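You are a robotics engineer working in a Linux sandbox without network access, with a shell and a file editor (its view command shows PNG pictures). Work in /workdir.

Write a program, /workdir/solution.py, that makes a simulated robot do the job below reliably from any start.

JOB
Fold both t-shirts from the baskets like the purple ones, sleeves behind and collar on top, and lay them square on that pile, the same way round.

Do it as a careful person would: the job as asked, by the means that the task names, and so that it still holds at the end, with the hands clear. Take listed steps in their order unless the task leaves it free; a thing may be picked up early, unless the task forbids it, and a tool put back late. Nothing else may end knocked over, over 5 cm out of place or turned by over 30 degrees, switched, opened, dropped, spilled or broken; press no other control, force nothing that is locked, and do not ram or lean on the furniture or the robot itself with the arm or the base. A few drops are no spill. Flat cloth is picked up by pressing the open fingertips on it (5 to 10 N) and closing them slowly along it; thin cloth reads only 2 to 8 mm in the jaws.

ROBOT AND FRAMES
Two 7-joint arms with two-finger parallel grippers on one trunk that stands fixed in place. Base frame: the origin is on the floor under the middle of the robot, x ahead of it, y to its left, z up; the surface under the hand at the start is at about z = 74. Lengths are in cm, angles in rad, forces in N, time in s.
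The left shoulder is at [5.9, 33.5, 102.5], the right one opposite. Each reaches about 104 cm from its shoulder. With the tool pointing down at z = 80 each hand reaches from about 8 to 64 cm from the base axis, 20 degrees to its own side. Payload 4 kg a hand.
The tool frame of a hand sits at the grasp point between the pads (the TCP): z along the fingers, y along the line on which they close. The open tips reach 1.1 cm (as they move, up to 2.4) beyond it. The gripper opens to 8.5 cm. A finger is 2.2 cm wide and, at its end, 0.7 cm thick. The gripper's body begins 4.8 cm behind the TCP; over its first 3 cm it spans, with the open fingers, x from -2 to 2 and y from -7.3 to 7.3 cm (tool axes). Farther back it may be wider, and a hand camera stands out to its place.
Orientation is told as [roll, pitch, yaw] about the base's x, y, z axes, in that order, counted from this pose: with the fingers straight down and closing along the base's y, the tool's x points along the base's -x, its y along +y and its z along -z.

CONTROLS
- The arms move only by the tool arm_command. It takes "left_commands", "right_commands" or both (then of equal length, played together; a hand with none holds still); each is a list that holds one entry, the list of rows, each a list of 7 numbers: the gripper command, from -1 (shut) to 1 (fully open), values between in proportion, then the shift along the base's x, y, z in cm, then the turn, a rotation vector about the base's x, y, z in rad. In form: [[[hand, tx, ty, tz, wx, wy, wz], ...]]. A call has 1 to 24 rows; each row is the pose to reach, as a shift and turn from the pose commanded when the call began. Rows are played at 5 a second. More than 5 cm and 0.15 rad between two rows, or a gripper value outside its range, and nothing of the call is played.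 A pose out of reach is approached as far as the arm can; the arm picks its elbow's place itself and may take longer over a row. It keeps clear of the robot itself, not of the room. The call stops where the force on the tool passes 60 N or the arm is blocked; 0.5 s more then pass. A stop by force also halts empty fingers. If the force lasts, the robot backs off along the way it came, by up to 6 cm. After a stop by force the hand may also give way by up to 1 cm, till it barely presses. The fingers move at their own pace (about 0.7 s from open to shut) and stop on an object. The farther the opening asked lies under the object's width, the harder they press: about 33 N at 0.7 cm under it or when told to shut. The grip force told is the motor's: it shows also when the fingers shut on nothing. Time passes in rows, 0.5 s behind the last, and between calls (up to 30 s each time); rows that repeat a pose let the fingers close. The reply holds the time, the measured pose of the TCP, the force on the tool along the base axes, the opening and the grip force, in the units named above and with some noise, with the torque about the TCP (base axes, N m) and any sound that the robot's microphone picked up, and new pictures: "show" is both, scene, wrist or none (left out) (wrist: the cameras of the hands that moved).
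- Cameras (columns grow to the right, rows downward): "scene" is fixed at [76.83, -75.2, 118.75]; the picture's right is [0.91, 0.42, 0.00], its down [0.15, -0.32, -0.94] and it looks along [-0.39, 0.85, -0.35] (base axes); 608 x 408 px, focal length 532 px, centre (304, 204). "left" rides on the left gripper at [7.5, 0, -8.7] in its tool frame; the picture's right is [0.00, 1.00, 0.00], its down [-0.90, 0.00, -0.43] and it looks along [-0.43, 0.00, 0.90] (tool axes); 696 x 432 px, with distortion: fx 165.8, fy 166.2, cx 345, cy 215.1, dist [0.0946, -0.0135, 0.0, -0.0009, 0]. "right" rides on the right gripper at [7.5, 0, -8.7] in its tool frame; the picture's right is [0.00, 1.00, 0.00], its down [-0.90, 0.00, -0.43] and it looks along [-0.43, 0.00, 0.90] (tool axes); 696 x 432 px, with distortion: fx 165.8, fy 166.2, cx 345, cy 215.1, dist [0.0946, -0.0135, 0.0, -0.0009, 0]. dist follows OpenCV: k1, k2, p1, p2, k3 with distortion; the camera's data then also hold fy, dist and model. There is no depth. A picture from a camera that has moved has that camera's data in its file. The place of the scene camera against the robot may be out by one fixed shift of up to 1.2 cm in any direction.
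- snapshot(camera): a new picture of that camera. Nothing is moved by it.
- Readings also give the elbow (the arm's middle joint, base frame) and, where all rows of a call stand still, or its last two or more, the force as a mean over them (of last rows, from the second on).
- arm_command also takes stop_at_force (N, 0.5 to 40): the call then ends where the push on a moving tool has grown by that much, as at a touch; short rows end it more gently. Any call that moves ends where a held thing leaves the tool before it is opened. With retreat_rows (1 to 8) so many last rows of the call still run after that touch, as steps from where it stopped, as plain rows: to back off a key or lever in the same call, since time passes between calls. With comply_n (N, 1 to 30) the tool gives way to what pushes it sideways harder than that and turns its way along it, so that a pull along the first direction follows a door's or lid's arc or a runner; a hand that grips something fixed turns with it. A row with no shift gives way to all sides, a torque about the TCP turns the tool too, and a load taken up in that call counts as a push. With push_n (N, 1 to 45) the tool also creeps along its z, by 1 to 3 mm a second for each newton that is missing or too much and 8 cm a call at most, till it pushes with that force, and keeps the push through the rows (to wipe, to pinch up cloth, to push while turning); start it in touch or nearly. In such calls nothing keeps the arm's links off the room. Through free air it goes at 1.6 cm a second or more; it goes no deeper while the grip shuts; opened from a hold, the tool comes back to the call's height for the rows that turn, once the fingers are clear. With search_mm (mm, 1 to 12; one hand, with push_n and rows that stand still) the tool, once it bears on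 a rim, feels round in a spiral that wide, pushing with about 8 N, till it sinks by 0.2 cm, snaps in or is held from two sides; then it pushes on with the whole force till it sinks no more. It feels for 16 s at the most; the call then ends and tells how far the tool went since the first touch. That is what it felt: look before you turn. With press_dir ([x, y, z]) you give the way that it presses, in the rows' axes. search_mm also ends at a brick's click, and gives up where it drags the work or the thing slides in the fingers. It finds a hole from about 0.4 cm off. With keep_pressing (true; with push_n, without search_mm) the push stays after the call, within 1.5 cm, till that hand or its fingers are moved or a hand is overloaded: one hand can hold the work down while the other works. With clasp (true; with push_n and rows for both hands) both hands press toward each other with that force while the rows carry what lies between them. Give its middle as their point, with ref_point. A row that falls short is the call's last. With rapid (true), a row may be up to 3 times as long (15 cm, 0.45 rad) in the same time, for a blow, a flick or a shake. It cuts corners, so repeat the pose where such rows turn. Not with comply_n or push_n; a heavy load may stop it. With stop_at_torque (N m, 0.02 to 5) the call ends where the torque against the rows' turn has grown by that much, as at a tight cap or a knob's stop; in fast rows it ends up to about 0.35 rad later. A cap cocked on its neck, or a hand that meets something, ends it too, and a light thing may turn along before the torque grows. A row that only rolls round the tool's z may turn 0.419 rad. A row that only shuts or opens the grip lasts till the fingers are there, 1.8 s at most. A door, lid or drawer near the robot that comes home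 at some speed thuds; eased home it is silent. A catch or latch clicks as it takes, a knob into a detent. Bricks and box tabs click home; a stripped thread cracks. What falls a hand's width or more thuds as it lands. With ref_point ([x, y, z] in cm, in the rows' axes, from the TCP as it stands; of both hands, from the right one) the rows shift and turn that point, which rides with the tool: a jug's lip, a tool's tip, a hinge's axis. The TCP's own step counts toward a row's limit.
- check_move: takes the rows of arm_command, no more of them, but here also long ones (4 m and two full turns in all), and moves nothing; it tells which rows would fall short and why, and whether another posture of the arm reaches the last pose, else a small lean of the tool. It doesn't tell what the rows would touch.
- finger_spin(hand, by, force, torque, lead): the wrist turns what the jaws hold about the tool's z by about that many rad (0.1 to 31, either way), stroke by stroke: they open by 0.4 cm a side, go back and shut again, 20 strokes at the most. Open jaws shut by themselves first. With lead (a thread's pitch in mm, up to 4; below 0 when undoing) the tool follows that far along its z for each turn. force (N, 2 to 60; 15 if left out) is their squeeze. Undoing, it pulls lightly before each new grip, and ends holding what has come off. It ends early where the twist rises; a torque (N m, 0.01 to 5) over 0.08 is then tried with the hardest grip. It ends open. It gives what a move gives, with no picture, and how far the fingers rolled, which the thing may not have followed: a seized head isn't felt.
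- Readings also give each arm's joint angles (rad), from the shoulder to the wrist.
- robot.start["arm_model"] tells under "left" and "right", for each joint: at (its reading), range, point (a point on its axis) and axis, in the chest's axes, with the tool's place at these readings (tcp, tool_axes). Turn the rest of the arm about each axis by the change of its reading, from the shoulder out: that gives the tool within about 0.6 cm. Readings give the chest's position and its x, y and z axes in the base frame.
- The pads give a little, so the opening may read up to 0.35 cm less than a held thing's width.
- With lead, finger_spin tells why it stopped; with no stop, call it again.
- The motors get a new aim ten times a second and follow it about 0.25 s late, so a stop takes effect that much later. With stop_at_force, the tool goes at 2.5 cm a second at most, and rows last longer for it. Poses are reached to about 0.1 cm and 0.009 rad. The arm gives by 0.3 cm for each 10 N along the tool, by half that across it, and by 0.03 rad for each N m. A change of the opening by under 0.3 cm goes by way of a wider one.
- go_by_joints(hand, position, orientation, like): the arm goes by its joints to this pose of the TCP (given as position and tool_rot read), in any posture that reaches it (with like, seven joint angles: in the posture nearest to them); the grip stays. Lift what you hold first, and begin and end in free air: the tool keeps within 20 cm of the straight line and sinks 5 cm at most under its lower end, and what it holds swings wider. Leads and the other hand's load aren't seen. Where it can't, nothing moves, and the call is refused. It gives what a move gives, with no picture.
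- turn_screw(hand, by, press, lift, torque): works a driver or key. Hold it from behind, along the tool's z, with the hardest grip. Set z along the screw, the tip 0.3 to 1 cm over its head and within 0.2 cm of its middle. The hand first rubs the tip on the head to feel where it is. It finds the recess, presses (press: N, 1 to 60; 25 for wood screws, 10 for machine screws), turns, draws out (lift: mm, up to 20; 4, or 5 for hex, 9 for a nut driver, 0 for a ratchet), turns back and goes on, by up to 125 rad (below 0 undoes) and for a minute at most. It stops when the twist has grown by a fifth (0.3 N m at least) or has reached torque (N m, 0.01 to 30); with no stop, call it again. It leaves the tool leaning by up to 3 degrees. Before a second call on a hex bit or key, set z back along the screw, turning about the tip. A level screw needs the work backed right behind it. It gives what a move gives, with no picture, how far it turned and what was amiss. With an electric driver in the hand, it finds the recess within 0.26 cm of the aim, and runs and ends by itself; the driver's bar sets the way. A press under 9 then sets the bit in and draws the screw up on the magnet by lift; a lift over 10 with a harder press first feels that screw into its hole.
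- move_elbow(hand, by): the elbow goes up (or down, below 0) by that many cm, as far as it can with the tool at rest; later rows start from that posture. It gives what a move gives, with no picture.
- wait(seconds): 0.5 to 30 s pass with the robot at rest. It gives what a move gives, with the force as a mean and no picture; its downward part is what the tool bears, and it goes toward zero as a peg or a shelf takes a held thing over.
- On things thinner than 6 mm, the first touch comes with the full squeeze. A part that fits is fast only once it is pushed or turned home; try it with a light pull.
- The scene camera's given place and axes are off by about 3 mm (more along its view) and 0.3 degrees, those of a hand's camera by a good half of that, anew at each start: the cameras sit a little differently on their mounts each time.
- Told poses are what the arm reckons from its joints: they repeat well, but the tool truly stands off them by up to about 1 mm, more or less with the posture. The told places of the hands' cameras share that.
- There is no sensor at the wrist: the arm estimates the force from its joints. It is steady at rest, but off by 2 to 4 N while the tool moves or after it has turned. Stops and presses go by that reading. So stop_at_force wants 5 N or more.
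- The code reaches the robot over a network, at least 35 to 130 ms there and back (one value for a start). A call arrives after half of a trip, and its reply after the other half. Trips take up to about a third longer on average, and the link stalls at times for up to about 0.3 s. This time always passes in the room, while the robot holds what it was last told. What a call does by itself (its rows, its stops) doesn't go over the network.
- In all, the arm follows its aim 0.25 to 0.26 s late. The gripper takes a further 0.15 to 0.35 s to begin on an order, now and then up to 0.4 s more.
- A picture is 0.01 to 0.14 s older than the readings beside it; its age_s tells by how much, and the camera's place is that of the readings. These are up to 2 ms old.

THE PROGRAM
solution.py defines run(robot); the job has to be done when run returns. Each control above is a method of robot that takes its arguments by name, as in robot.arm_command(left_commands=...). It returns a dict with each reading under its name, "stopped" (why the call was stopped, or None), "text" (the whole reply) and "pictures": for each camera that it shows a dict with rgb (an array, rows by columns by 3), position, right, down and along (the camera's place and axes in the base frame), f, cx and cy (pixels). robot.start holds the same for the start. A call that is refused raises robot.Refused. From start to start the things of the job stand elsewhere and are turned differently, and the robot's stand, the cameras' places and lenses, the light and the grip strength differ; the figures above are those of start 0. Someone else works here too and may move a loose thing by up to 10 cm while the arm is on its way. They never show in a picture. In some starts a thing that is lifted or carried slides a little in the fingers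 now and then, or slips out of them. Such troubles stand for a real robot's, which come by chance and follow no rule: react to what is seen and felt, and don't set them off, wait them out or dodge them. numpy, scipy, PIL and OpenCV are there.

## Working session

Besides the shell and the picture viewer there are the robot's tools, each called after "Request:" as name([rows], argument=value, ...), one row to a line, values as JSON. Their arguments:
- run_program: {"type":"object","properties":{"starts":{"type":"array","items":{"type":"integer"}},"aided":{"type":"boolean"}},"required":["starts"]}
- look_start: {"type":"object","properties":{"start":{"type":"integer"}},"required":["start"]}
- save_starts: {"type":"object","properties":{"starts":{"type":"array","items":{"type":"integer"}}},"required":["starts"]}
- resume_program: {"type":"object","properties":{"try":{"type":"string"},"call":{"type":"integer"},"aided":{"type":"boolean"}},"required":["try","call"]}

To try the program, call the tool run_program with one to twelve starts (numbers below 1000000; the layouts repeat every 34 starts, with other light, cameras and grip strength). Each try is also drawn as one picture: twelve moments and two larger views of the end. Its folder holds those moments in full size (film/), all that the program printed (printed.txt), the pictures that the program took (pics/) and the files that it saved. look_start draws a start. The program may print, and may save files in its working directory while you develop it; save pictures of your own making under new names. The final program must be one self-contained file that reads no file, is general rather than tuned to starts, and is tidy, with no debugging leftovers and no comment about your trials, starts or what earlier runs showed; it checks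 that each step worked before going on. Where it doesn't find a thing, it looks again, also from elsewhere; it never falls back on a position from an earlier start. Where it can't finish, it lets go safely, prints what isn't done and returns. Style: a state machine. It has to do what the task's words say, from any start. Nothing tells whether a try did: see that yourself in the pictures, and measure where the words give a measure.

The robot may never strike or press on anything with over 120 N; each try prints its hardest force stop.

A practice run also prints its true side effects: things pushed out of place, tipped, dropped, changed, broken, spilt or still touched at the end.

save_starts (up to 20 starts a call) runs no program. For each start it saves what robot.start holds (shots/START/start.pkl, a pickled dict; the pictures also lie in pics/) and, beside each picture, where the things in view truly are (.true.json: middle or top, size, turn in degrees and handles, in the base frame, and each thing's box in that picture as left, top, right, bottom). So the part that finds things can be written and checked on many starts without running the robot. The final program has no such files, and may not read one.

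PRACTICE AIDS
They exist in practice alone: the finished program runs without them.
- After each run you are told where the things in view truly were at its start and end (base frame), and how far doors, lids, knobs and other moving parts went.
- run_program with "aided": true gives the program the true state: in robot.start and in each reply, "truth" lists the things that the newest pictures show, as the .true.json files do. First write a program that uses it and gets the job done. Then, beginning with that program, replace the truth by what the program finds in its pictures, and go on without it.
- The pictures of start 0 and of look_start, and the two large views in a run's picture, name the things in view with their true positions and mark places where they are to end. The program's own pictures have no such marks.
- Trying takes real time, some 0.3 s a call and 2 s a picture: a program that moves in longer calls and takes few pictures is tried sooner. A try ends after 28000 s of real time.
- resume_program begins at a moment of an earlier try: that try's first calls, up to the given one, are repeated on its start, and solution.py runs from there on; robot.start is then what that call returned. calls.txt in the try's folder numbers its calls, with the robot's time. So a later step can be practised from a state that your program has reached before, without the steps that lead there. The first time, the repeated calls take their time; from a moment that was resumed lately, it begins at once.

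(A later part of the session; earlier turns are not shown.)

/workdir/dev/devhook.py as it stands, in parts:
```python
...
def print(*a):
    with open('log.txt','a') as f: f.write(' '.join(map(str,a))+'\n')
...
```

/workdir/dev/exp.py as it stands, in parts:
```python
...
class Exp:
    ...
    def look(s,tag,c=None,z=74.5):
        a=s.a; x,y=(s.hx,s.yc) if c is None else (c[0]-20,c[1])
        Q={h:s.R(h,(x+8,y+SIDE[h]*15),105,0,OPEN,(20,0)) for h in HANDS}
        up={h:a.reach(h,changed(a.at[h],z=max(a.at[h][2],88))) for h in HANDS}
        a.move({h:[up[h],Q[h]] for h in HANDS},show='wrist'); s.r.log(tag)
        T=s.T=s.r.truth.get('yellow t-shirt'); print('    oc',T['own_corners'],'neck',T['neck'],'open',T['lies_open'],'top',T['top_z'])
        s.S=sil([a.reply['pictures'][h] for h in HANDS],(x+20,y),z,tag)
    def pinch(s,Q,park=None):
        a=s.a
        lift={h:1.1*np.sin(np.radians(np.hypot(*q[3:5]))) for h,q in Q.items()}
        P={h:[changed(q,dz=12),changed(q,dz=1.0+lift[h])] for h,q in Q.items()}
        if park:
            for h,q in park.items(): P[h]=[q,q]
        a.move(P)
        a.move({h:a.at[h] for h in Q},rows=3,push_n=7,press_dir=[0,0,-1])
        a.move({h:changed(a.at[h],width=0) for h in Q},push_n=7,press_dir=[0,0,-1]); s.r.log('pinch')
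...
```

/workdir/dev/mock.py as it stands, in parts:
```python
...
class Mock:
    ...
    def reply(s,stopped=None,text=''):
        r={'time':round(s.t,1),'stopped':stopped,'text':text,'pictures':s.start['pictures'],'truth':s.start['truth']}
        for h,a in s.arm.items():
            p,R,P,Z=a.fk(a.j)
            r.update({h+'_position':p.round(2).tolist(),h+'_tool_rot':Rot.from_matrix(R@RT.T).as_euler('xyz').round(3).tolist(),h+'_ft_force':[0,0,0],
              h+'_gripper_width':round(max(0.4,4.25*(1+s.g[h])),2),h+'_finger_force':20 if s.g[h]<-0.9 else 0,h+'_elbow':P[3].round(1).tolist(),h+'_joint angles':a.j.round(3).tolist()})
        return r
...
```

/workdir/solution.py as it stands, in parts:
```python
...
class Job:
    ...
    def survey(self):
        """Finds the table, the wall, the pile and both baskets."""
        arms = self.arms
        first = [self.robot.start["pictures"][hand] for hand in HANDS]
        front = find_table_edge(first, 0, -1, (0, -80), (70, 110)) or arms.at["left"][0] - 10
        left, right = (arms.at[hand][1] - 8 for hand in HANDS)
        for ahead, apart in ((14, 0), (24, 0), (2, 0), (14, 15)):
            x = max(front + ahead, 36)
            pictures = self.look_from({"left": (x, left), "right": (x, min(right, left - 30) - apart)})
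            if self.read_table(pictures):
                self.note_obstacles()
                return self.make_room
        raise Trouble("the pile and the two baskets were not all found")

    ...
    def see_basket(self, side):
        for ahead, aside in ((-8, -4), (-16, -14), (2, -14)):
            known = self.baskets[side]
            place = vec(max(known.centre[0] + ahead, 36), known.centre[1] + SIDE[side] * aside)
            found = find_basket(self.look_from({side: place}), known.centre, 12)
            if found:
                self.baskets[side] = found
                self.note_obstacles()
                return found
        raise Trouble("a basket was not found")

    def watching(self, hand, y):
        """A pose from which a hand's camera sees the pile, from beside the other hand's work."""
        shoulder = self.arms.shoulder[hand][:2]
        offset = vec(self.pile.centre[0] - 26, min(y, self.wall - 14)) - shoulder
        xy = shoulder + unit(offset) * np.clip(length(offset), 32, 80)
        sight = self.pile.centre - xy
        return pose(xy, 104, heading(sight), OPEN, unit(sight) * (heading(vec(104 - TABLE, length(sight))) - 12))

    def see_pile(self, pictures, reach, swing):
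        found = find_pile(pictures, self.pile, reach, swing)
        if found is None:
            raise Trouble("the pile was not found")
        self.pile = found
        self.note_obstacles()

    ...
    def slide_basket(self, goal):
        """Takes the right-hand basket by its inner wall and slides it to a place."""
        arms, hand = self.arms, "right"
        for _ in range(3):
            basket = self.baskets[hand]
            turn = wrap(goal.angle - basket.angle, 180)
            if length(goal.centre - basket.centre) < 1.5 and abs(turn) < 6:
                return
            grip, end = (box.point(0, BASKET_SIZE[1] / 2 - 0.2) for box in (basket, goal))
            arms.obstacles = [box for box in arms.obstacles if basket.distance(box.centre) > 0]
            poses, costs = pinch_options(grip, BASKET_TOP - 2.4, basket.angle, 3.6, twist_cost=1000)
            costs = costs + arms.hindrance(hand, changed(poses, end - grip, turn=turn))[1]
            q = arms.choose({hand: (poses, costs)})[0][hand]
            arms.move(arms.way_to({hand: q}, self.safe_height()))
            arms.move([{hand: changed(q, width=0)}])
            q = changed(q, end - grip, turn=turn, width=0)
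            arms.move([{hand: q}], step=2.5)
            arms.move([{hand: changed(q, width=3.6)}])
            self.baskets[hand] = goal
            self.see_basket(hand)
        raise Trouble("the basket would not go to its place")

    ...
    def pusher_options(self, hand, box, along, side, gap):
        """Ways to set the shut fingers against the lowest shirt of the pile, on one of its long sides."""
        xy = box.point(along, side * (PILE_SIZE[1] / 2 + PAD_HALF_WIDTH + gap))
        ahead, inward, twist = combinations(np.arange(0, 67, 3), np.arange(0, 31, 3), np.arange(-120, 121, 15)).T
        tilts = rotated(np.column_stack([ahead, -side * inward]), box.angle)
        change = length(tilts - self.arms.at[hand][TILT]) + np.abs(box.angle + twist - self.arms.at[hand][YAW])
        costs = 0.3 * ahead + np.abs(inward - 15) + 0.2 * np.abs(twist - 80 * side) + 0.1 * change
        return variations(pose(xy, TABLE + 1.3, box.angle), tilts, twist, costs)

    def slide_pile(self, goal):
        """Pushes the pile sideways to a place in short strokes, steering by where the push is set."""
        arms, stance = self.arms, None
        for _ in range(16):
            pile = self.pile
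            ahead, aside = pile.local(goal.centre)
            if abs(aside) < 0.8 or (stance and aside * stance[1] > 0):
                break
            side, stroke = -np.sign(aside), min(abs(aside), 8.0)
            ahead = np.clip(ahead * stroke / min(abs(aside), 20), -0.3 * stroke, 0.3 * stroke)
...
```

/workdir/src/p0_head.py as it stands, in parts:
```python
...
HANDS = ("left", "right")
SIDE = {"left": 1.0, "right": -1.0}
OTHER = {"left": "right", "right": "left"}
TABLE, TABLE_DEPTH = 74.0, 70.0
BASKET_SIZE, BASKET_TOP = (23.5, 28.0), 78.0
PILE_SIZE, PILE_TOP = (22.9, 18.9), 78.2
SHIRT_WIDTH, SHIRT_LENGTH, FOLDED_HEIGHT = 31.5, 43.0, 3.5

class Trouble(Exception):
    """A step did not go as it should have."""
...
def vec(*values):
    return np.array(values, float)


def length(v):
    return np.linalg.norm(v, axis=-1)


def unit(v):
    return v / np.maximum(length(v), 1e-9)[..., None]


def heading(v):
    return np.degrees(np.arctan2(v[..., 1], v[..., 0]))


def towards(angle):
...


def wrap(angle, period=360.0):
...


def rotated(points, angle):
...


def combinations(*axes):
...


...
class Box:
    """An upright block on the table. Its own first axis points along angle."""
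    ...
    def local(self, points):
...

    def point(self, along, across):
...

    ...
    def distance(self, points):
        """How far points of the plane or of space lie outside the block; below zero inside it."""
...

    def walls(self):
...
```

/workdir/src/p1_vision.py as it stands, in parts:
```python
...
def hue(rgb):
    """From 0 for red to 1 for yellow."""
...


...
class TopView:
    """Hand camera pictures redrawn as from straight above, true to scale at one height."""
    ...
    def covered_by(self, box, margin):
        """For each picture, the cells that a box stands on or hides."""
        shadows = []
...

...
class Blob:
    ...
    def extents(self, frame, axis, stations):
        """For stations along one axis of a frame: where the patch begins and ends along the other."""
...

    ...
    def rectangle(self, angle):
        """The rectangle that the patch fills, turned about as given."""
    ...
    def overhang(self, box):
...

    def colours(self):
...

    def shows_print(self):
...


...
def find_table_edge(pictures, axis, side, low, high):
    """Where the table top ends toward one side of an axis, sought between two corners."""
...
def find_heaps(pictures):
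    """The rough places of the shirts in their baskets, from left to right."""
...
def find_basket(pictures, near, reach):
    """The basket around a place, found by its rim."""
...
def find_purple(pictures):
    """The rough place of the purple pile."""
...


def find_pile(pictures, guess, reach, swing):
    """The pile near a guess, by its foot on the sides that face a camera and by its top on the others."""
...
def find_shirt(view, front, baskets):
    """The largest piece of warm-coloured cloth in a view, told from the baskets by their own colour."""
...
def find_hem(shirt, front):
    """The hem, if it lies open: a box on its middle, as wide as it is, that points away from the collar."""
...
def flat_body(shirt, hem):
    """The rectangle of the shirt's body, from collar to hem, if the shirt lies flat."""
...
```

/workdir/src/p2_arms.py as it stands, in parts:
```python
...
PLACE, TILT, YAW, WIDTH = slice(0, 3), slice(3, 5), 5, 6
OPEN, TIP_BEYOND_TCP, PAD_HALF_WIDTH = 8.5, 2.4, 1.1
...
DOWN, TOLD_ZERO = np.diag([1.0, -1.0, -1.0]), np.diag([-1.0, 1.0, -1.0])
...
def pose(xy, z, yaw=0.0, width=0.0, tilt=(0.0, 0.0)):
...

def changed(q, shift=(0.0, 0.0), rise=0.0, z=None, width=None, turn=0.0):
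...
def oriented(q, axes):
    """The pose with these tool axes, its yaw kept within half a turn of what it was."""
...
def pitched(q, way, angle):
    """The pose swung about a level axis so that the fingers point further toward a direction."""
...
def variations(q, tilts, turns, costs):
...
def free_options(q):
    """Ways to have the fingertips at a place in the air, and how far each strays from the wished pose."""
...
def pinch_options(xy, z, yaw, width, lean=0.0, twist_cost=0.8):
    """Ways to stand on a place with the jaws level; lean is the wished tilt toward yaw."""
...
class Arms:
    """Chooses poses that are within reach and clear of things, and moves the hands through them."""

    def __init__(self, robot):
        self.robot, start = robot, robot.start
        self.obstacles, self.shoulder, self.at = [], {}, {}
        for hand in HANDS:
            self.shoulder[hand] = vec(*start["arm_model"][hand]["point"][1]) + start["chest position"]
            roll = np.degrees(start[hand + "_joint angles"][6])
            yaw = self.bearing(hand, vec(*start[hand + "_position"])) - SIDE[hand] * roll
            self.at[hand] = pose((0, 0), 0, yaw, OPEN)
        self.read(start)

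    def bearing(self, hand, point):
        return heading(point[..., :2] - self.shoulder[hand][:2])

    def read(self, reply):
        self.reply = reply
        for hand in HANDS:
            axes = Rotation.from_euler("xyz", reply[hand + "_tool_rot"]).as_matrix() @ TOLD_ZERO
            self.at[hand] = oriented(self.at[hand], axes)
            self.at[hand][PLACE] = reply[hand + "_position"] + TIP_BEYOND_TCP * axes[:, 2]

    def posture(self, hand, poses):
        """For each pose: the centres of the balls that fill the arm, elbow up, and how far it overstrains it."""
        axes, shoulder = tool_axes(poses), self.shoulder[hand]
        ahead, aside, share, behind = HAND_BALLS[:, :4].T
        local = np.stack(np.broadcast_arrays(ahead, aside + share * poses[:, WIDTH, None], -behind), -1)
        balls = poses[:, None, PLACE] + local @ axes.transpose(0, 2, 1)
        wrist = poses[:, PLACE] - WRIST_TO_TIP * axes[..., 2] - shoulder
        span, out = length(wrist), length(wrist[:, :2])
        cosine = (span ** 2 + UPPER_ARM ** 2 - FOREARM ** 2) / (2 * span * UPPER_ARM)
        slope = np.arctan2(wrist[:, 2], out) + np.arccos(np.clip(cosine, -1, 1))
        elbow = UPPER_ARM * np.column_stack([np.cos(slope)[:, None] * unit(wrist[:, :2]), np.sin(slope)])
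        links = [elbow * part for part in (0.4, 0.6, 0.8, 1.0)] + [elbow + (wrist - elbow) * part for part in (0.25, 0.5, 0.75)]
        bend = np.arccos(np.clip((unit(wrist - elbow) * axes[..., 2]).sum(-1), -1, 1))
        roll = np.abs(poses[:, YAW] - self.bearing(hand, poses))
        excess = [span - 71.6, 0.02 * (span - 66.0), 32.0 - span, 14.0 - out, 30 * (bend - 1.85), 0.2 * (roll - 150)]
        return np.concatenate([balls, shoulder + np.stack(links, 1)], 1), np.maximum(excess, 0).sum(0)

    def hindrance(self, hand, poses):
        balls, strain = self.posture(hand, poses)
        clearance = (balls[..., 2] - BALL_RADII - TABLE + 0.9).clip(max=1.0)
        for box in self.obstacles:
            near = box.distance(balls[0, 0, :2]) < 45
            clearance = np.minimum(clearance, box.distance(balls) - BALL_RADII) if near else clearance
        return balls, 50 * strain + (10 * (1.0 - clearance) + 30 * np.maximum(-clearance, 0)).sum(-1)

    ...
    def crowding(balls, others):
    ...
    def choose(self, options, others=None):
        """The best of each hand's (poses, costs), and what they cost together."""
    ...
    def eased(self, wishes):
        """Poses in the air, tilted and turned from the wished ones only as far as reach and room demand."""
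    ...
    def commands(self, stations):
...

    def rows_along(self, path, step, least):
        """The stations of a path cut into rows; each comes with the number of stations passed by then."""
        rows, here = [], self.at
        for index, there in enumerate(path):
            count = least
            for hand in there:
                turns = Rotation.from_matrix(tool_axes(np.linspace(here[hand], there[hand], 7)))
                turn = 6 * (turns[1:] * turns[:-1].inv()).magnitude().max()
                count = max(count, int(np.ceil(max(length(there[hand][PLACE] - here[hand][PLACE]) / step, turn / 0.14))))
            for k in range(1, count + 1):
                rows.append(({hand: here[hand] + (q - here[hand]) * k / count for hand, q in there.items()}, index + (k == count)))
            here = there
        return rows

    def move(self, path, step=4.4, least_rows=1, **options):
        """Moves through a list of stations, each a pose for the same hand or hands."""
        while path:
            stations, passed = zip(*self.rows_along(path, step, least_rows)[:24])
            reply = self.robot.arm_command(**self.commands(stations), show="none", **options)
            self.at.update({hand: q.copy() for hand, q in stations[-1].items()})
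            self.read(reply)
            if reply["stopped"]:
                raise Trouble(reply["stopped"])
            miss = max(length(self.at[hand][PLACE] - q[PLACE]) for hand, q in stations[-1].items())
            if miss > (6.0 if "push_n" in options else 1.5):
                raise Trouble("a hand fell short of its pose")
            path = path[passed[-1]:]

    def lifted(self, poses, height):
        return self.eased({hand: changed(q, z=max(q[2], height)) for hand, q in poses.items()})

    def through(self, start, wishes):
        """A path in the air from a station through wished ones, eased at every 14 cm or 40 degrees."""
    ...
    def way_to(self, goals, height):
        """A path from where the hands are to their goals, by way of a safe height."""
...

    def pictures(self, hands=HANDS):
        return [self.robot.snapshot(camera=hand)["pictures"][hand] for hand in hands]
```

View /workdir/view/a.jpg

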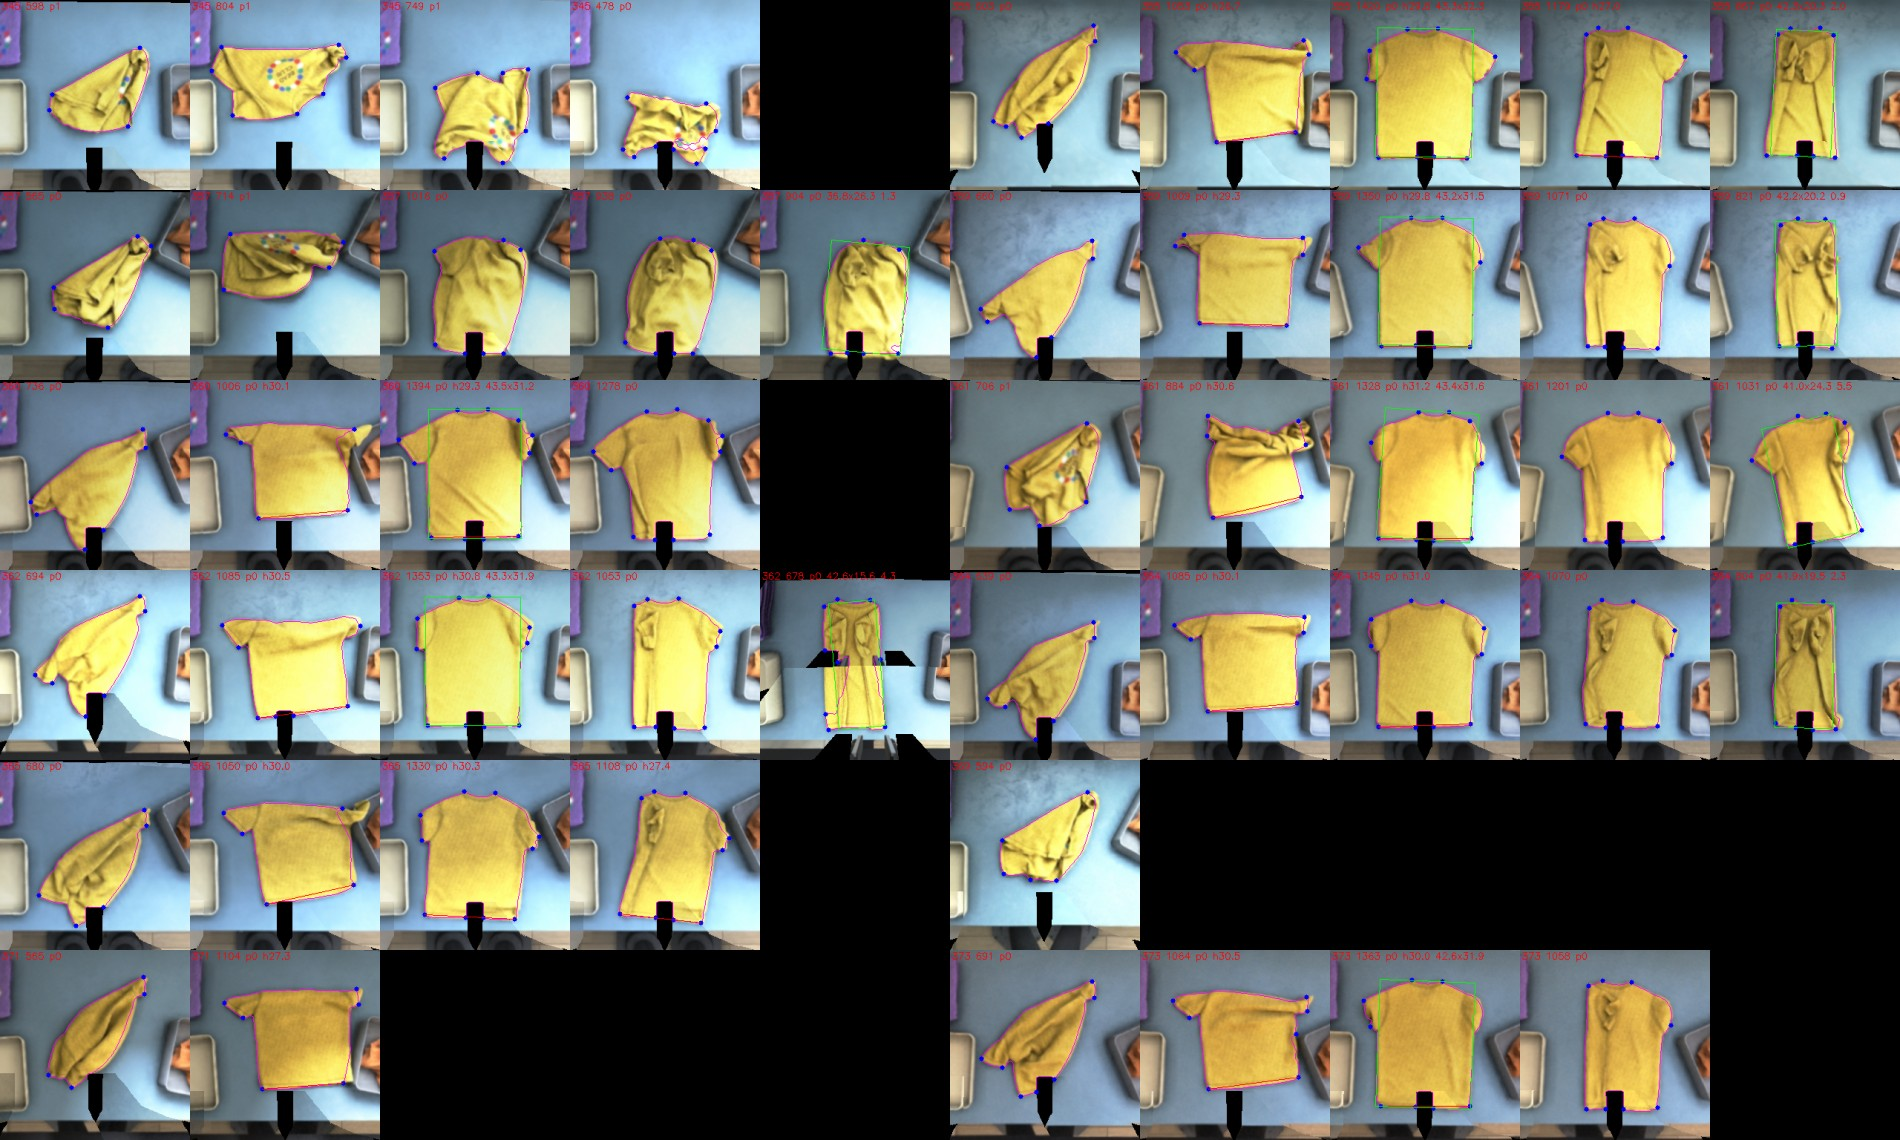

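```bash
cd /workdir/src; python3 - <<'E'
p='p2_arms.py'; s=open(p).read()
a=s.index('    def __init__(self, robot):'); b=s.index('    def posture')
s=s[:a]+'''    def __init__(self, robot):
        self.robot, start = robot, robot.start
        chest = vec(*start["chest position"])
        self.shoulder = {hand: chest + start["arm_model"][hand]["point"][1] for hand in HANDS}
        self.trunk = [Box(chest[:2], 0.0, (6, 6), 300.0)] + [Box(at[:2], 0.0, (11, 11), at[2] + 6) for at in self.shoulder.values()]
        self.obstacles, self.at = [], {hand: pose((0, 0), 0, width=OPEN) for hand in HANDS}
        self.read(start)

    def bearing(self, hand, point):
        return heading(point[..., :2] - self.shoulder[hand][:2])

    def read(self, reply):
        """Takes the poses from a reply; the wrist's joints tell how far each hand is wound round."""
        self.reply = reply
        for hand in HANDS:
            axes = Rotation.from_euler("xyz", reply[hand + "_tool_rot"]).as_matrix() @ TOLD_ZERO
            tip = reply[hand + "_position"] + TIP_BEYOND_TCP * axes[:, 2]
            twist, bend, roll = reply[hand + "_joint angles"][4:]
            yaw = self.bearing(hand, tip) - SIDE[hand] * np.degrees(roll + twist * np.cos(bend))
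            self.at[hand] = oriented(pose(tip, tip[2], yaw, self.at[hand][WIDTH]), axes)

    def holds(self, hand):
        return self.at[hand][WIDTH] == 0 and self.reply[hand + "_gripper_width"] > 0.08

'''+s[b:]
s=s.replace("for box in self.obstacles:\n","for box in self.trunk + self.obstacles:\n")
s=s.replace('''    def rows_along(self, path, step, least):''','''    def rows_along(self, path, step, turn_step, least):''')
s=s.replace("turn / 0.14)","turn / turn_step)").replace("self.rows_along(path, step, least_rows)","self.rows_along(path, step, 0.14, least_rows)")
s=s.replace('''    def lifted(self, poses, height):''','''    def can_follow(self, path):
        stations = [station for station, _ in self.rows_along(path, 100.0, 1.5, 1)][:24]
        try:
            return "short" not in self.robot.check_move(**self.commands(stations))["text"]
        except self.robot.Refused:
            return True

    def plan(self, choices, route):
        """Of several sets of options, the best poses for which the robot can follow the route; and its paths."""
        ranked, first = [self.choose(options) for options in choices], None
        for _ in range(6):
            index = int(np.argmin([cost for _, cost in ranked]))
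            picked = ranked[index][0]
            paths = route(picked)
            first = first or (picked, paths)
            if self.can_follow(sum(paths, [])):
                return picked, paths
            choices[index] = {hand: (poses, costs + 80 * (length(poses[:, 3:6] - picked[hand][3:6]) < 16))
                              for hand, (poses, costs) in choices[index].items()}
            ranked[index] = self.choose(choices[index])
        return first

    def suited(self, hand, options, *moves):
        """Options, charged also for how they would fare after each of some moves (shift, turn)."""
        poses, costs = options
        worthy = np.argsort(costs + self.hindrance(hand, poses)[1])[:2500]
        poses, costs = poses[worthy], costs[worthy]
        return poses, costs + sum(self.hindrance(hand, changed(poses, shift, turn=turn))[1] for shift, turn in moves)

    def windable(self, hand, options, xy, turn):
        """Options, charged where the wrist could not go on to turn that far on the way to a place."""
        poses, costs = options
        return poses, costs + 5 * np.maximum(np.abs(poses[:, YAW] + turn - self.bearing(hand, xy)) - 125, 0)

    def lifted(self, poses, height):''')
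open(p,'w').write(s)
E
cat > p3_job.py <<'E'


# ---------------------------------------------------------------- the job

CONE_HEADING, CONE_LENGTH = 142.0, 48.0
FOLDED_WIDTH, FOLDED_LENGTH = 18.7, 22.7
PINCH_WIDTH, PINCH_INSET = 3.0, 1.2
PRESS = {"push_n": 7, "press_dir": [0, 0, -1]}


class Job:
    """The states of the job. Each does one step, checks it and returns the next state."""

    def __init__(self, robot):
        self.robot, self.arms = robot, Arms(robot)
        self.front = self.wall = self.near = self.middle = None
        self.pile = self.pile_home = self.basket_home = self.package = self.top_hue = None
        self.baskets, self.waiting = {}, list(HANDS)
        self.shirt = self.hem = self.body = None
        self.ends, self.lays, self.hem_lays, self.face_up = [], 0, 0, False
        self.fallback, self.pile_fetched = self.survey, False

    # ------------------------------------------------------------ looking

    def note_obstacles(self):
        wall = Box(vec(60, self.wall + 48), 0.0, (300, 100), 300.0)
        rims = [part for basket in self.baskets.values() for part in basket.walls()]
        self.arms.obstacles = [box for box in [wall, self.pile, self.package] + rims if box]

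    def safe_height(self):
        return (self.pile.top if self.pile else PILE_TOP) + 7

    def go_to(self, wishes):
        self.arms.move(self.arms.way_to(self.arms.eased(wishes), self.safe_height()))

    def park(self, hand):
        """A pose in which a hand is out of the other's way."""
        y = min(max(self.middle + 42, 45), self.wall - 14) if hand == "left" else min(self.middle - 42, -45)
        return pose((35, y), 106, 0, OPEN, (10, 0))

    def look_from(self, places, z=106.0):
        wishes = {hand: pose((max(xy[0], 32), xy[1]), z, 0, OPEN, (22, 0)) for hand, xy in places.items()}
        self.go_to({hand: wishes[hand] if hand in wishes else self.park(hand) for hand in HANDS})
        return self.arms.pictures(places)

    def look_over(self, centre, z=106.0):
        """Pictures from above a place, by both hands if both reach there, else by the nearer one."""
        places = {hand: vec(centre[0] - 8, min(centre[1] + 11 * SIDE[hand], self.wall - 13)) for hand in HANDS}
        spans = {hand: length(places[hand] - self.arms.shoulder[hand][:2]) for hand in HANDS}
        if max(spans.values()) > 90 or places["left"][1] - places["right"][1] < 21:
            places = {min(HANDS, key=spans.get): vec(centre[0] - 8, min(centre[1], self.wall - 13))}
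        return self.look_from(places, z)

    def shirt_in(self, pictures, centre, span, z=TABLE + 0.6):
        """The shirt that is being folded, as far as it shows in these pictures."""
        view = TopView(pictures, z, centre, span)
        for side in self.waiting[1:]:
            view.seen &= ~view.covered_by(self.baskets[side], 0.5)
        if self.top_hue is not None:
            view.rgb[view.covered_by(self.pile, 5.0) & (np.abs(hue(view.rgb) - self.top_hue) < 0.17)] = 0
        return find_shirt(view, self.front, self.baskets.values())

    def see_shirt(self, expected=None):
        """Looks for the shirt where it is expected, then all over the table."""
        work = vec(self.near + 17, self.middle)
        places = [work if expected is None else expected, work, self.baskets[self.waiting[0]].centre, self.pile.centre]
        for place in places:
            shirt = self.shirt_in(self.look_over(place), place + vec(8, 0), (90, 120))
            if shirt and length(shirt.centre - place) > 19:
                shirt = self.shirt_in(self.look_over(shirt.centre), shirt.centre, 80)
            if shirt:
                return shirt
        raise Trouble("the shirt was not found")

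    def see_basket(self, side):
        known = self.baskets[side]
        for ahead, inward in ((-8, 4), (-16, 14), (2, 14)):
            pictures = self.look_from({side: known.centre + vec(ahead, -SIDE[side] * inward)})
            found = find_basket(pictures, known.centre, 12)
            if found:
                self.baskets[side] = found
                self.note_obstacles()
                return pictures
        raise Trouble("a basket was not found")

    def see_pile(self):
        for offset in ((-4, -4), (-14, -14), (0, -20)):
            pictures = self.look_over(self.pile.centre + offset, self.pile.top + 27)
            if self.read_pile(pictures, 12, 30):
                return pictures
        raise Trouble("the pile was not found")

    def read_pile(self, pictures, reach, swing):
        found = find_pile(pictures, self.pile, reach, swing)
        self.pile = found or self.pile
        self.note_obstacles()
        return found is not None

    # ------------------------------------------------------------ getting ready

    def survey(self):
        """Finds the table, the wall, the pile and both baskets."""
        first = [self.robot.start["pictures"][hand] for hand in HANDS]
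        heaps = find_heaps(first)
        x = min(heap[0] for heap in heaps) - 7 if heaps else self.arms.at["left"][0]
        y = max([heap[1] for heap in heaps] + [self.arms.at["left"][1]]) - 12
        for ahead, apart in ((0, 48), (-10, 40), (10, 55), (20, 40)):
            pictures = self.look_from({"left": (x + ahead, y), "right": (x + ahead, y - apart)}, 110.0)
            if self.read_table(first, pictures):
                self.note_obstacles()
                return self.make_room
        raise Trouble("the pile and the two baskets were not all found")

    def read_table(self, earlier, pictures):
        purple, heaps = find_purple(pictures), find_heaps(pictures)
        if purple is None or len(heaps) < 2:
            return False
        baskets = [find_basket(pictures, heap, 8) for heap in heaps]
        pile = find_pile(pictures, Box(purple, 0.0, PILE_SIZE, PILE_TOP), 8, 45)
        front = find_table_edge(earlier + pictures, 0, -1, (0, -80), (min(heap[0] for heap in heaps) - 8, 110))
        wall = find_table_edge(pictures, 1, 1, (0, purple[1] + 9), (130, purple[1] + 45))
        if any(thing is None for thing in (pile, front, wall, *baskets)):
            return False
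        self.pile, self.front, self.wall, self.baskets = pile, front, wall, dict(zip(HANDS, baskets))
        self.near = np.clip(30, front + 2, front + 6)
        self.middle = baskets[0].corners()[:, 1].min() - 24
        return True

    def make_room(self):
        """Slides the right-hand basket aside, so that a shirt can lie between the two."""
        self.fallback = self.make_room
        if self.basket_home is None:
            self.see_basket("right")
            self.basket_home = self.baskets["right"]
        aside = min(self.basket_home.centre[1], self.middle - 24 - BASKET_SIZE[1] / 2)
        self.slide_basket(replace(self.basket_home, centre=vec(self.front + 15, aside), angle=0.0))
        return self.next_shirt

    def slide_basket(self, goal):
        """Takes the right-hand basket by its inner wall and slides it to a place."""
        arms, hand = self.arms, "right"
        for _ in range(4):
            basket = self.baskets[hand]
            turn = wrap(goal.angle - basket.angle, 180)
            if length(goal.centre - basket.centre) < 1.8 and abs(turn) < 6:
                return
            grip, end = (box.point(0, BASKET_SIZE[1] / 2 - 0.2) for box in (basket, goal))
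            arms.obstacles = [box for box in arms.obstacles if basket.distance(box.centre) > 0]
            options = pinch_options(grip, BASKET_TOP - 2.4, basket.angle, 3.6, twist_cost=1000)
            q = arms.choose({hand: arms.suited(hand, options, (end - grip, turn))})[0][hand]
            arms.move(arms.way_to({hand: changed(q, rise=3.5)}, self.safe_height()))
            arms.move([{hand: q}], stop_at_force=12)
            arms.move([{hand: changed(q, width=0)}])
            if arms.holds(hand):
                q = changed(q, end - grip, turn=turn)
                arms.move([{hand: changed(q, width=0)}], step=2.5)
                self.baskets[hand] = goal
            arms.move([{hand: q}])
            self.see_basket(hand)
        raise Trouble("the basket would not go to its place")

    # ------------------------------------------------------------ handling cloth

    def carry(self, choices, route, step=4.4, careful=False):
        """Pinches the cloth by the best of several sets of options, and takes it along a route."""
        arms = self.arms

        def whole_route(grips):
            above = {hand: changed(q, rise=6.0 if careful else 1.0) for hand, q in grips.items()}
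            return [arms.way_to(above, self.safe_height()), route({hand: changed(q, width=0) for hand, q in grips.items()})]

        grips, (approach, path) = arms.plan(choices, whole_route)
        arms.move(approach)
        if careful:
            arms.move([{hand: changed(q, rise=1.0) for hand, q in grips.items()}], stop_at_force=12)
        arms.move([{hand: arms.at[hand] for hand in grips}], least_rows=3, **PRESS)
        arms.move([{hand: changed(arms.at[hand], width=0) for hand in grips}], **PRESS)
        if not all(arms.holds(hand) for hand in grips):
            self.let_go(grips)
            raise Trouble("the fingers shut on nothing")
        arms.move(path, step)
        if not all(arms.holds(hand) for hand in grips):
            raise Trouble("the cloth slipped out")
        return list(grips)

    def let_go(self, hands, back=(0.0, 0.0)):
        opened = {hand: changed(self.arms.at[hand], width=3.5) for hand in hands}
        clear = {hand: changed(q, back, rise=1.5) for hand, q in opened.items()}
        self.arms.move([opened] * 3 + [clear, self.arms.eased({hand: changed(q, rise=6) for hand, q in clear.items()})])

    def tip_options(self, tip, inset=PINCH_INSET):
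        """Ways to pinch a tip of the shirt, closing along the way it points."""
        outward = self.shirt.outward(tip)
        xy = np.maximum(tip - inset * outward, (self.front + 2, -np.inf))
        in_basket = any(basket.distance(xy) < 0 for basket in self.baskets.values())
        level = self.pile.top if self.pile.distance(xy) < 0 else TABLE + 0.5 * in_basket
        poses, costs = pinch_options(xy, level, wrap(heading(outward), 180), PINCH_WIDTH, twist_cost=0.5)
        return poses, costs - 12.0 * (np.abs(poses[:, YAW] - wrap(heading(outward), 180)) > 90)

    # ------------------------------------------------------------ spreading a shirt

    def next_shirt(self):
        if not self.waiting:
            return self.tidy_up
        self.fallback, self.ends, self.lays, self.hem_lays = self.inspect, [], 0, 0
        side = self.waiting[0]
        self.shirt = self.shirt_in(self.see_basket(side), self.baskets[side].centre, 50, TABLE + 1.5)
        return self.lay_by_one_end if self.shirt else self.inspect

    def inspect(self):
        """Looks at how the shirt lies and picks the step that brings it nearer to lying flat and face down."""
        self.lays += 1
        if self.lays > 30:
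            return self.give_up
        self.shirt = self.see_shirt()
        self.hem = find_hem(self.shirt, self.front)
        if self.hem:
            self.body, self.face_up = flat_body(self.shirt, self.hem), self.face_up or self.shirt.shows_print()
            wished = vec(self.near + SHIRT_LENGTH / 2, self.middle)
            if self.body and not self.face_up and abs(self.body.angle) < 9 and length(self.body.centre - wished) < 5:
                return self.fold_sides
            if self.hem_lays < 3:
                return self.lay_by_hem
        self.hem_lays, self.face_up = 0, False
        return self.lay_by_two_ends if self.ends else self.lay_by_one_end

    def cone_route(self, hand, q, turn):
        """Lifts the shirt by one point till it hangs, and draws it out across the table."""
        end = vec(max(self.front + 7, 34), self.middle + 13)
        top = end - CONE_LENGTH * towards(CONE_HEADING)
        at = lambda xy, z, share=1.0: {hand: pose(xy, z, q[YAW] + turn * share)}
        lifted = np.maximum(q[:2], (38, -np.inf))
        wishes = [{hand: changed(q, z=max(q[2], 98))}, at(lifted, 128, 0.2), at((lifted + top) / 2, 128, 0.7), at(top, 124), at(end, TABLE + 2)]
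        return self.arms.through({hand: q}, wishes)

    def lay_by_one_end(self):
        arms, shirt = self.arms, self.shirt
        tips = shirt.tips()
        tip = tips[(length(tips - shirt.centre) - 8 * (tips[:, 0] < self.front + 2)).argmax()]
        hand = min(HANDS, key=lambda hand: length(tip - arms.shoulder[hand][:2]))
        turn = wrap(CONE_HEADING - heading(shirt.outward(tip)))
        turns = lambda yaw: turn + 360 * np.round((arms.bearing(hand, vec(self.near + 20, self.middle)) - yaw - turn) / 360)
        poses, costs = self.tip_options(tip, 1.6)
        options = arms.windable(hand, (poses, costs), vec(self.near + 20, self.middle), turns(poses[:, YAW]))
        self.go_to({OTHER[hand]: self.park(OTHER[hand])})
        self.carry([{hand: options}], lambda grips: self.cone_route(hand, grips[hand], turns(grips[hand][YAW])), careful=True)
        return self.drop_ends([hand], [2])

    def drop_ends(self, hands, credits):
        """Lets go and notes where; a credit tells how often that end of the shirt may yet be taken again."""
        self.ends = [(self.arms.at[hand][:2], credit) for hand, credit in zip(hands, credits)]
        self.let_go(hands)
        return self.inspect

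    def next_ends(self):
        """The end of the shirt that is taken again, its credit, and the end that hung lowest."""
        tips = self.shirt.tips()
        if len(self.ends) == 1:
            (kept, credit), way = self.ends[0], towards(CONE_HEADING)
            spans = length(tips - kept)
            base = tips[spans > spans.max() - 7]
            lowest = base[(base @ rotated(way, 90.0)).argmax()]
        else:
            (first, _), (second, _) = self.ends
            lowest = tips[np.abs((tips - first) @ rotated(unit(second - first), 90.0)).argmax()]
            kept, credit = max(self.ends, key=lambda end: length(end[0] - lowest) + 30 * (end[1] > 0))
        around = self.shirt.outline[length(self.shirt.outline - kept) < 6]
        if len(around) == 0:
            raise Trouble("the shirt does not lie where it was let go")
        return around[(around @ unit(kept - self.shirt.centre)).argmax()], credit, lowest

    def pair_route(self, grips, turn, stations):
        """Takes two held points along stations (middle, height, distance apart), their line turning at first."""
        left, right = (grips[hand][:2] for hand in HANDS)
        lifted = {hand: changed(q, rise=12) for hand, q in grips.items()}
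        first, z, apart = stations[0]
        halfway = ((left + right) / 4 + first / 2, (z + TABLE + 12) / 2, min(apart, length(left - right)))
        wishes = [lifted]
        for share, (centre, z, apart) in [(0.5, halfway)] + [(1.0, station) for station in stations]:
            half = apart / 2 * towards(heading(left - right) + share * turn)
            wishes.append({hand: changed(q, centre + SIDE[hand] * half - q[:2], z=z, turn=share * turn) for hand, q in grips.items()})
        return wishes

    def lay_by_two_ends(self):
        """Hangs the shirt between an end that was held before and the end that then hung lowest."""
        kept, credit, lowest = self.next_ends()
        points = dict(zip(HANDS, sorted((kept, lowest), key=lambda point: -point[1])))
        apart, turn = length(kept - lowest) - 1.0, wrap(90 - heading(points["left"] - points["right"]))
        self.ends = []
        if apart < 18:
            return self.lay_by_one_end
        at = lambda ahead, z, most=99: (vec(self.near + ahead, self.middle), z, min(apart, most))
        stations = [at(28, 114), at(37, 110), at(20, 93), at(5, 80, 41)]

        def route(grips):
            wishes = self.pair_route(grips, turn, stations)
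            return self.arms.through(grips, wishes[:1] + [{hand: q * UPRIGHT for hand, q in wish.items()} for wish in wishes[1:]])

        ends = {hand: vec(self.near + 20, self.middle + 20 * SIDE[hand]) for hand in HANDS}
        self.carry([{hand: self.arms.windable(hand, self.tip_options(points[hand]), ends[hand], turn) for hand in HANDS}], route)
        return self.drop_ends(HANDS, [credit - 1 if points[hand] is kept else 2 for hand in HANDS])

    def lay_by_hem(self):
        """Hangs the shirt from its hem and lays it flat; if the hands would have to cross, a quarter turn comes first."""
        hem, arms = self.hem, self.arms
        turn = wrap(180 * self.face_up - hem.angle)
        crossing = abs(turn) > 112
        way = -1 if self.face_up != crossing else 1
        corners = {hand: hem.point(-PINCH_INSET, way * SIDE[hand] * (hem.size[1] / 2 - PINCH_INSET + 0.3)) for hand in HANDS}
        apart = np.clip(hem.size[1] - 1.0, 27.0, 29.0)
        if crossing:
            turn = wrap(turn + 180) - 90
            stations = [(vec(self.near + 22, self.middle + aside), z, apart) for aside, z in ((14, 119), (15, 105), (-14, TABLE + 1.8))]
        else:
            profile = ((4, 119), (-1, 117), (10, 106.5), (23, 93.5), (35, 82), (40, 77), (42.5, TABLE + 1.6))
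            stations = [(vec(self.near + ahead, self.middle), z, apart) for ahead, z in profile]
        last = {hand: stations[-1][0] + SIDE[hand] * apart / 2 * unit(rotated(corners["left"] - corners["right"], turn)) for hand in HANDS}
        options = {hand: arms.suited(hand, pinch_options(corners[hand], TABLE, wrap(hem.angle, 180), PINCH_WIDTH, twist_cost=0.4),
                                     (last[hand] - corners[hand], turn)) for hand in HANDS}
        self.hem_lays, self.face_up = self.hem_lays + 1, False
        self.carry([options], lambda grips: arms.through(grips, self.pair_route(grips, turn, stations)))
        self.face_up = crossing and way > 0
        return self.drop_ends(HANDS, [2, 2])

    # ------------------------------------------------------------ folding

    def fold(self, points, angle, travels, way, lean, height):
        """Pinches two points and turns the cloth over, each point going its own distance in one direction."""
        arms = self.arms

        def route(grips):
            wishes = []
            for share in np.arange(1, 7) / 6:
                wishes.append({})
                for hand, q in grips.items():
                    travel = travels[length(np.subtract(points, q[:2])).argmin()]
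                    rise = 0.36 * travel * np.sin(np.pi * share) + 0.4 + share * (height - 0.4)
                    moved = changed(q, way * travel * (1 - np.cos(np.pi * share)) / 2, rise)
                    wishes[-1][hand] = pitched(moved, -way, share * max(lean + q[TILT] @ way, 0))
            return [arms.eased(wish) for wish in wishes]

        choices = [{hand: arms.suited(hand, pinch_options(points[index], TABLE, angle, PINCH_WIDTH, twist_cost=0.4), (way * travels[index], 0))
                    for hand, index in zip(HANDS, order)} for order in ((0, 1), (1, 0))]
        self.ends = []
        self.let_go(self.carry(choices, route, step=2.5))

    def fold_sides(self):
        """Folds each side with its sleeve onto the back."""
        body = self.body
        stations = vec(12.0, body.size[0] - 2.5) - body.size[0] / 2
        checks = np.linspace(-0.36, 0.44, 12) * body.size[0]
        for side, end in ((1, 1), (-1, 0)):
            reaches = side * self.shirt.extents(body, 0, stations)[end] - PINCH_INSET
            points = [body.point(along, side * reach) for along, reach in zip(stations, reaches)]
            travels = 2 * (reaches - FOLDED_WIDTH / 2) - 0.8
            self.fold(points, body.angle, travels, -side * towards(body.angle + 90), 25.0, 1.6)
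            self.shirt = self.see_shirt()
            if np.abs(side * self.shirt.extents(body, 0, checks)[end] - FOLDED_WIDTH / 2).max() > 3.0:
                raise Trouble("a side did not fold straight")
        return self.fold_across

    def fold_across(self):
        """Folds the lower half onto the upper."""
        strip = self.shirt.rectangle(self.body.angle)
        collar = self.shirt.extents(strip, 1, np.arange(-7.0, 7.1, 2.0))[0].min()
        along = strip.size[0] / 2 - 1.6
        sides = self.shirt.extents(strip, 0, [along - 1])[:, 0] + vec(1, -1) * PINCH_INSET
        travel = 2 * (along - collar - FOLDED_LENGTH) - 1.8
        self.fold([strip.point(along, across) for across in sides], strip.angle, [travel] * 2, -towards(strip.angle), 35.0, 3.2)
        centre = strip.point(collar + FOLDED_LENGTH / 2, 0)
        self.shirt = self.shirt_in(self.look_over(centre + vec(4, 0)), centre, 70, TABLE + 1.2) or self.see_shirt()
        package = self.shirt.rectangle(strip.angle)
        if np.abs(np.subtract(package.size, PILE_SIZE)).max() > 3.0 or self.shirt.overhang(package) > 3.0:
            raise Trouble("the folded shirt is not square or not of the pile's size")
        self.package = replace(package, top=TABLE + 4.5)
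        return self.fetch_pile

    # ------------------------------------------------------------ moving the pile

    def watching(self, hand, y):
        """A pose from which a hand's camera sees the pile, from beside the other hand's work."""
        shoulder = self.arms.shoulder[hand][:2]
        offset = vec(self.pile.centre[0] - 26, min(y, self.wall - 15)) - shoulder
        xy = shoulder + unit(offset) * np.clip(length(offset), 32, 80)
        sight = self.pile.centre - xy
        return pose(xy, 104, heading(sight), OPEN, unit(sight) * (heading(vec(104 - TABLE, length(sight))) - 12))

    def pusher_options(self, hand, box, along, side, gap):
        """Ways to set the shut fingers against the lowest shirt of the pile, on one of its long sides."""
        xy = box.point(along, side * (PILE_SIZE[1] / 2 + PAD_HALF_WIDTH + gap))
        ahead, inward, twist = combinations(np.arange(0, 67, 3), np.arange(-3, 31, 3), np.arange(-120, 121, 15)).T
        tilts = rotated(np.column_stack([ahead, -side * inward]), box.angle)
        change = length(tilts - self.arms.at[hand][TILT]) + np.abs(box.angle + twist - self.arms.at[hand][YAW])
        costs = 0.3 * ahead + np.abs(inward - 15) + 0.2 * np.abs(twist - 80 * side) + 0.1 * change
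        return variations(pose(xy, TABLE + 1.3, box.angle), tilts, twist, costs)

    def slide_pile(self, goal):
        """Pushes the pile sideways to a place in short strokes, steering by where the push is set."""
        arms, stance = self.arms, None
        for _ in range(16):
            pile = self.pile
            aside = pile.local(goal.centre)[1]
            if abs(aside) < 1.5 or (stance and aside * stance[1] > 0):
                break
            side, stroke = -np.sign(aside), min(abs(aside), 8.0)
            course = np.clip(wrap(heading(goal.centre - pile.centre) - 90 - goal.angle, 180), -9, 9) * (abs(aside) > 12)
            turn = np.clip(0.8 * (goal.angle + course - pile.angle), -stroke, stroke)
            along = np.clip(-side * 60 * np.radians(turn) / stroke, -3, 3)
            then = replace(pile, centre=pile.point(0, -side * stroke), angle=pile.angle + turn)
            plans = {hand: [] for hand in HANDS}
            for box, gap in ((then, 0.0), (pile, 0.7 if stance else 1.5)):
                self.pile = box
                self.note_obstacles()
                for hand in HANDS:
                    view = self.watching(OTHER[hand], box.centre[1] + 10 * side - 40 * SIDE[hand])
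                    plans[hand].append(arms.choose({hand: self.pusher_options(hand, box, along, side, gap), OTHER[hand]: free_options(view)}))
            hand = min(HANDS, key=lambda hand: sum(cost for _, cost in plans[hand]) + 150 * (hand == "right"))
            end, start = (station for station, _ in plans[hand])
            if stance != (hand, side):
                self.leave_pile(stance)
                arms.move(arms.way_to({**start, hand: changed(start[hand], z=pile.top + 1)}, self.safe_height()))
                arms.move([start], stop_at_force=12)
            stance = hand, side
            arms.move([start, end], step=2.0)
            self.pile = then
            if not self.read_pile(arms.pictures([OTHER[hand]]), 4, 15):
                self.leave_pile(stance)
                stance = None
                self.see_pile()
        self.leave_pile(stance)

    def leave_pile(self, stance):
        if stance:
            hand, side = stance
            clear = {hand: changed(self.arms.at[hand], 1.2 * side * towards(self.pile.angle + 90))}
            self.arms.move([clear, self.arms.lifted(clear, self.safe_height())])

    def fetch_pile(self):
        """Slides the pile toward the middle, no further than both hands need to lay the shirt on it."""
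        self.see_pile()
        self.pile_home = self.pile_home or self.pile
        for _ in range(3):
            places = [replace(self.pile_home, centre=vec(self.pile_home.centre[0], self.pile.centre[1] - shift)) for shift in range(0, 70, 3)]
            if self.stacking(self.pile)[0] < 60:
                return self.stack
            goal = next((place for place in places if self.stacking(place)[0] < 15), None) or min(places, key=lambda place: self.stacking(place)[0])
            self.pile_fetched = True
            self.slide_pile(replace(goal, centre=goal.centre - vec(0, 1.5)))
            self.see_pile()
        return self.stack

    def return_pile(self):
        """Slides the pile back; while a shirt is still to come, it leaves room for a hand by the wall."""
        home = self.pile_home
        goal = replace(home, centre=np.minimum(home.centre, (np.inf, self.wall - 26))) if self.waiting else home
        for _ in range(3):
            self.see_pile()
            if abs(self.pile.centre[1] - goal.centre[1]) < 2.2:
                self.pile_fetched = False
                return self.inspect if self.ends is None else self.next_shirt
            self.slide_pile(goal)
        raise Trouble("the pile would not go back to its place")

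    # ------------------------------------------------------------ stacking

    def over_pile(self, pile, hand, along, z, lean, pitch):
        """A hand that holds a corner of the package's fold, camera outward, at a place along the pile."""
        q = pose(pile.point(along, SIDE[hand] * (self.package.size[1] / 2 - 2.3)), z, pile.angle + 90 * SIDE[hand], 0,
                 -SIDE[hand] * lean * towards(pile.angle + 90))
        return pitched(q, towards(pile.angle), pitch)

    def stacking(self, pile):
        """The cost of laying the package on a pile at that place, with the best leans and pitch for it."""
        arms, span = self.arms, self.package.size[0]
        present, self.pile = self.pile, pile
        self.note_obstacles()
        leans, pitches = np.arange(-10, 46, 5), np.arange(55, 96, 10)
        costs, balls, best_pitch = {}, {}, {}
        for hand in HANDS:
            high = np.array([self.over_pile(pile, hand, span / 2 - 0.5, pile.top + span, lean, pitch) for lean in leans for pitch in pitches])
            low = np.array([self.over_pile(pile, hand, 2 - span / 2, pile.top + 3.5, lean, 55) for lean in leans])
            high_costs = arms.hindrance(hand, high)[1].reshape(len(leans), -1) + 0.1 * (pitches - 55)
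            balls[hand], low_costs = arms.hindrance(hand, low)
            costs[hand], best_pitch[hand] = high_costs.min(1) + low_costs + 0.1 * np.abs(leans - 20), pitches[high_costs.argmin(1)]
        total = costs["left"][:, None] + costs["right"] + np.array([arms.crowding(balls["right"], one) for one in balls["left"]])
        picked = dict(zip(HANDS, np.unravel_index(total.argmin(), total.shape)))
        self.pile = present
        self.note_obstacles()
        return total.min(), {hand: (leans[index], best_pitch[hand][index]) for hand, index in picked.items()}

    def stack(self):
        """Lifts the package by its fold and lays it on the pile, collar first, which turns it face up."""
        arms, pile, package = self.arms, self.pile, self.package
        (span, width), stance = package.size, self.stacking(pile)[1]
        options = {}
        for hand in HANDS:
            xy = package.point(span / 2 - 1.3, SIDE[hand] * (width / 2 - 2.3))
            poses, costs = pinch_options(xy, TABLE + 0.4, package.angle + 90 * SIDE[hand], 4.5, -stance[hand][0], 2.0)
            options[hand] = poses, costs + 100 * (np.abs(poses[:, YAW] - package.angle - 90 * SIDE[hand]) > 90)
        over = lambda along, rise, share: {hand: self.over_pile(pile, hand, along, pile.top + rise, lean, 55 + share * (pitch - 55))
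                                           for hand, (lean, pitch) in stance.items()}
        lay = [over(span / 2 - 0.5, span + 3, 1), over(span / 2 - 0.5, span - 2, 1), over(0, span / 2, 0.5),
               over(4.5 - span / 2, 4.2, 0), over(2 - span / 2, 2.0, 0)]

        def route(grips):
            lifts = [{hand: changed(q, -back * towards(package.angle), rise) for hand, q in grips.items()} for back, rise in ((2, 8), (7, 18))]
            raised = {hand: changed(q, z=pile.top + span + 3) for hand, q in lifts[-1].items()}
            return arms.through(grips, lifts + [raised, lay[0]])[:-1] + lay

        self.package, self.ends = None, []
        self.note_obstacles()
        self.let_go(self.carry([options], route, step=3.0), -2.5 * towards(pile.angle))
        return self.check_stack

    def check_stack(self):
        pile = self.pile
        shirt = self.shirt_in(self.look_over(pile.centre + vec(3, 0), pile.top + 30), pile.centre, 70, pile.top + 1.2)
        if shirt is None or pile.distance(shirt.centre) > 0:
            raise Trouble("the shirt is not on the pile")
        self.laid = shirt.rectangle(pile.angle), shirt
        self.top_hue = np.median(hue(shirt.colours()))
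        self.pile = replace(pile, top=pile.top + FOLDED_HEIGHT)
        self.waiting.pop(0)
        self.fallback = self.return_pile
        return self.return_pile if self.pile_fetched else self.next_shirt

    # ------------------------------------------------------------ ending, and mending what went wrong

    def tidy_up(self):
        self.fallback = self.tidy_up
        self.see_basket("right")
        self.slide_basket(self.basket_home)
        self.go_to({hand: self.park(hand) for hand in HANDS})
        print("Both shirts lie folded on the pile.")

    def recover(self):
        """Puts down what is held and goes back to the last state that begins with a look."""
        arms = self.arms
        holding = [hand for hand in HANDS if arms.holds(hand)]
        self.ends, self.package = [], None
        if self.fallback == self.inspect and holding:
            hand = holding[0]
            self.let_go([OTHER[hand]])
            self.go_to({OTHER[hand]: self.park(OTHER[hand])})
            if self.pile_fetched:
                at = lambda z: {hand: pose((self.near + 10, self.middle), z, arms.at[hand][YAW])}
                arms.move(arms.through(arms.at, [{hand: changed(arms.at[hand], z=125)}, at(125), at(TABLE + 6)]))
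            else:
                arms.move(self.cone_route(hand, arms.at[hand], 0.0))
                return self.drop_ends([hand], [2])
        self.let_go(HANDS)
        if self.pile_fetched and self.fallback == self.inspect:
            self.ends = None
            return self.return_pile
        return self.fallback

    def give_up(self):
        self.let_go(HANDS)
        print(f"Not done: {len(self.waiting)} of the 2 shirts do not lie folded on the pile.")


def run(robot):
    job = Job(robot)
    state, troubles = job.survey, 0
    while state:
        try:
            state = state()
        except (Trouble, robot.Refused) as trouble:
            print(f"{state.__name__}: {trouble}")
            troubles += 1
            state = job.recover if troubles < 25 else job.give_up if troubles == 25 else None
E
sed -i 's/^PLACE, TILT, YAW, WIDTH = .*/&\nUPRIGHT = np.array([1, 1, 1, 0, 0, 1, 1])/' p2_arms.py; sed -i 's/FOLDED_HEIGHT = 31.5, 43.0, 3.5/FOLDED_HEIGHT = 31.5, 43.0, 3.0/' p0_head.py
```

```text
(no output)
```

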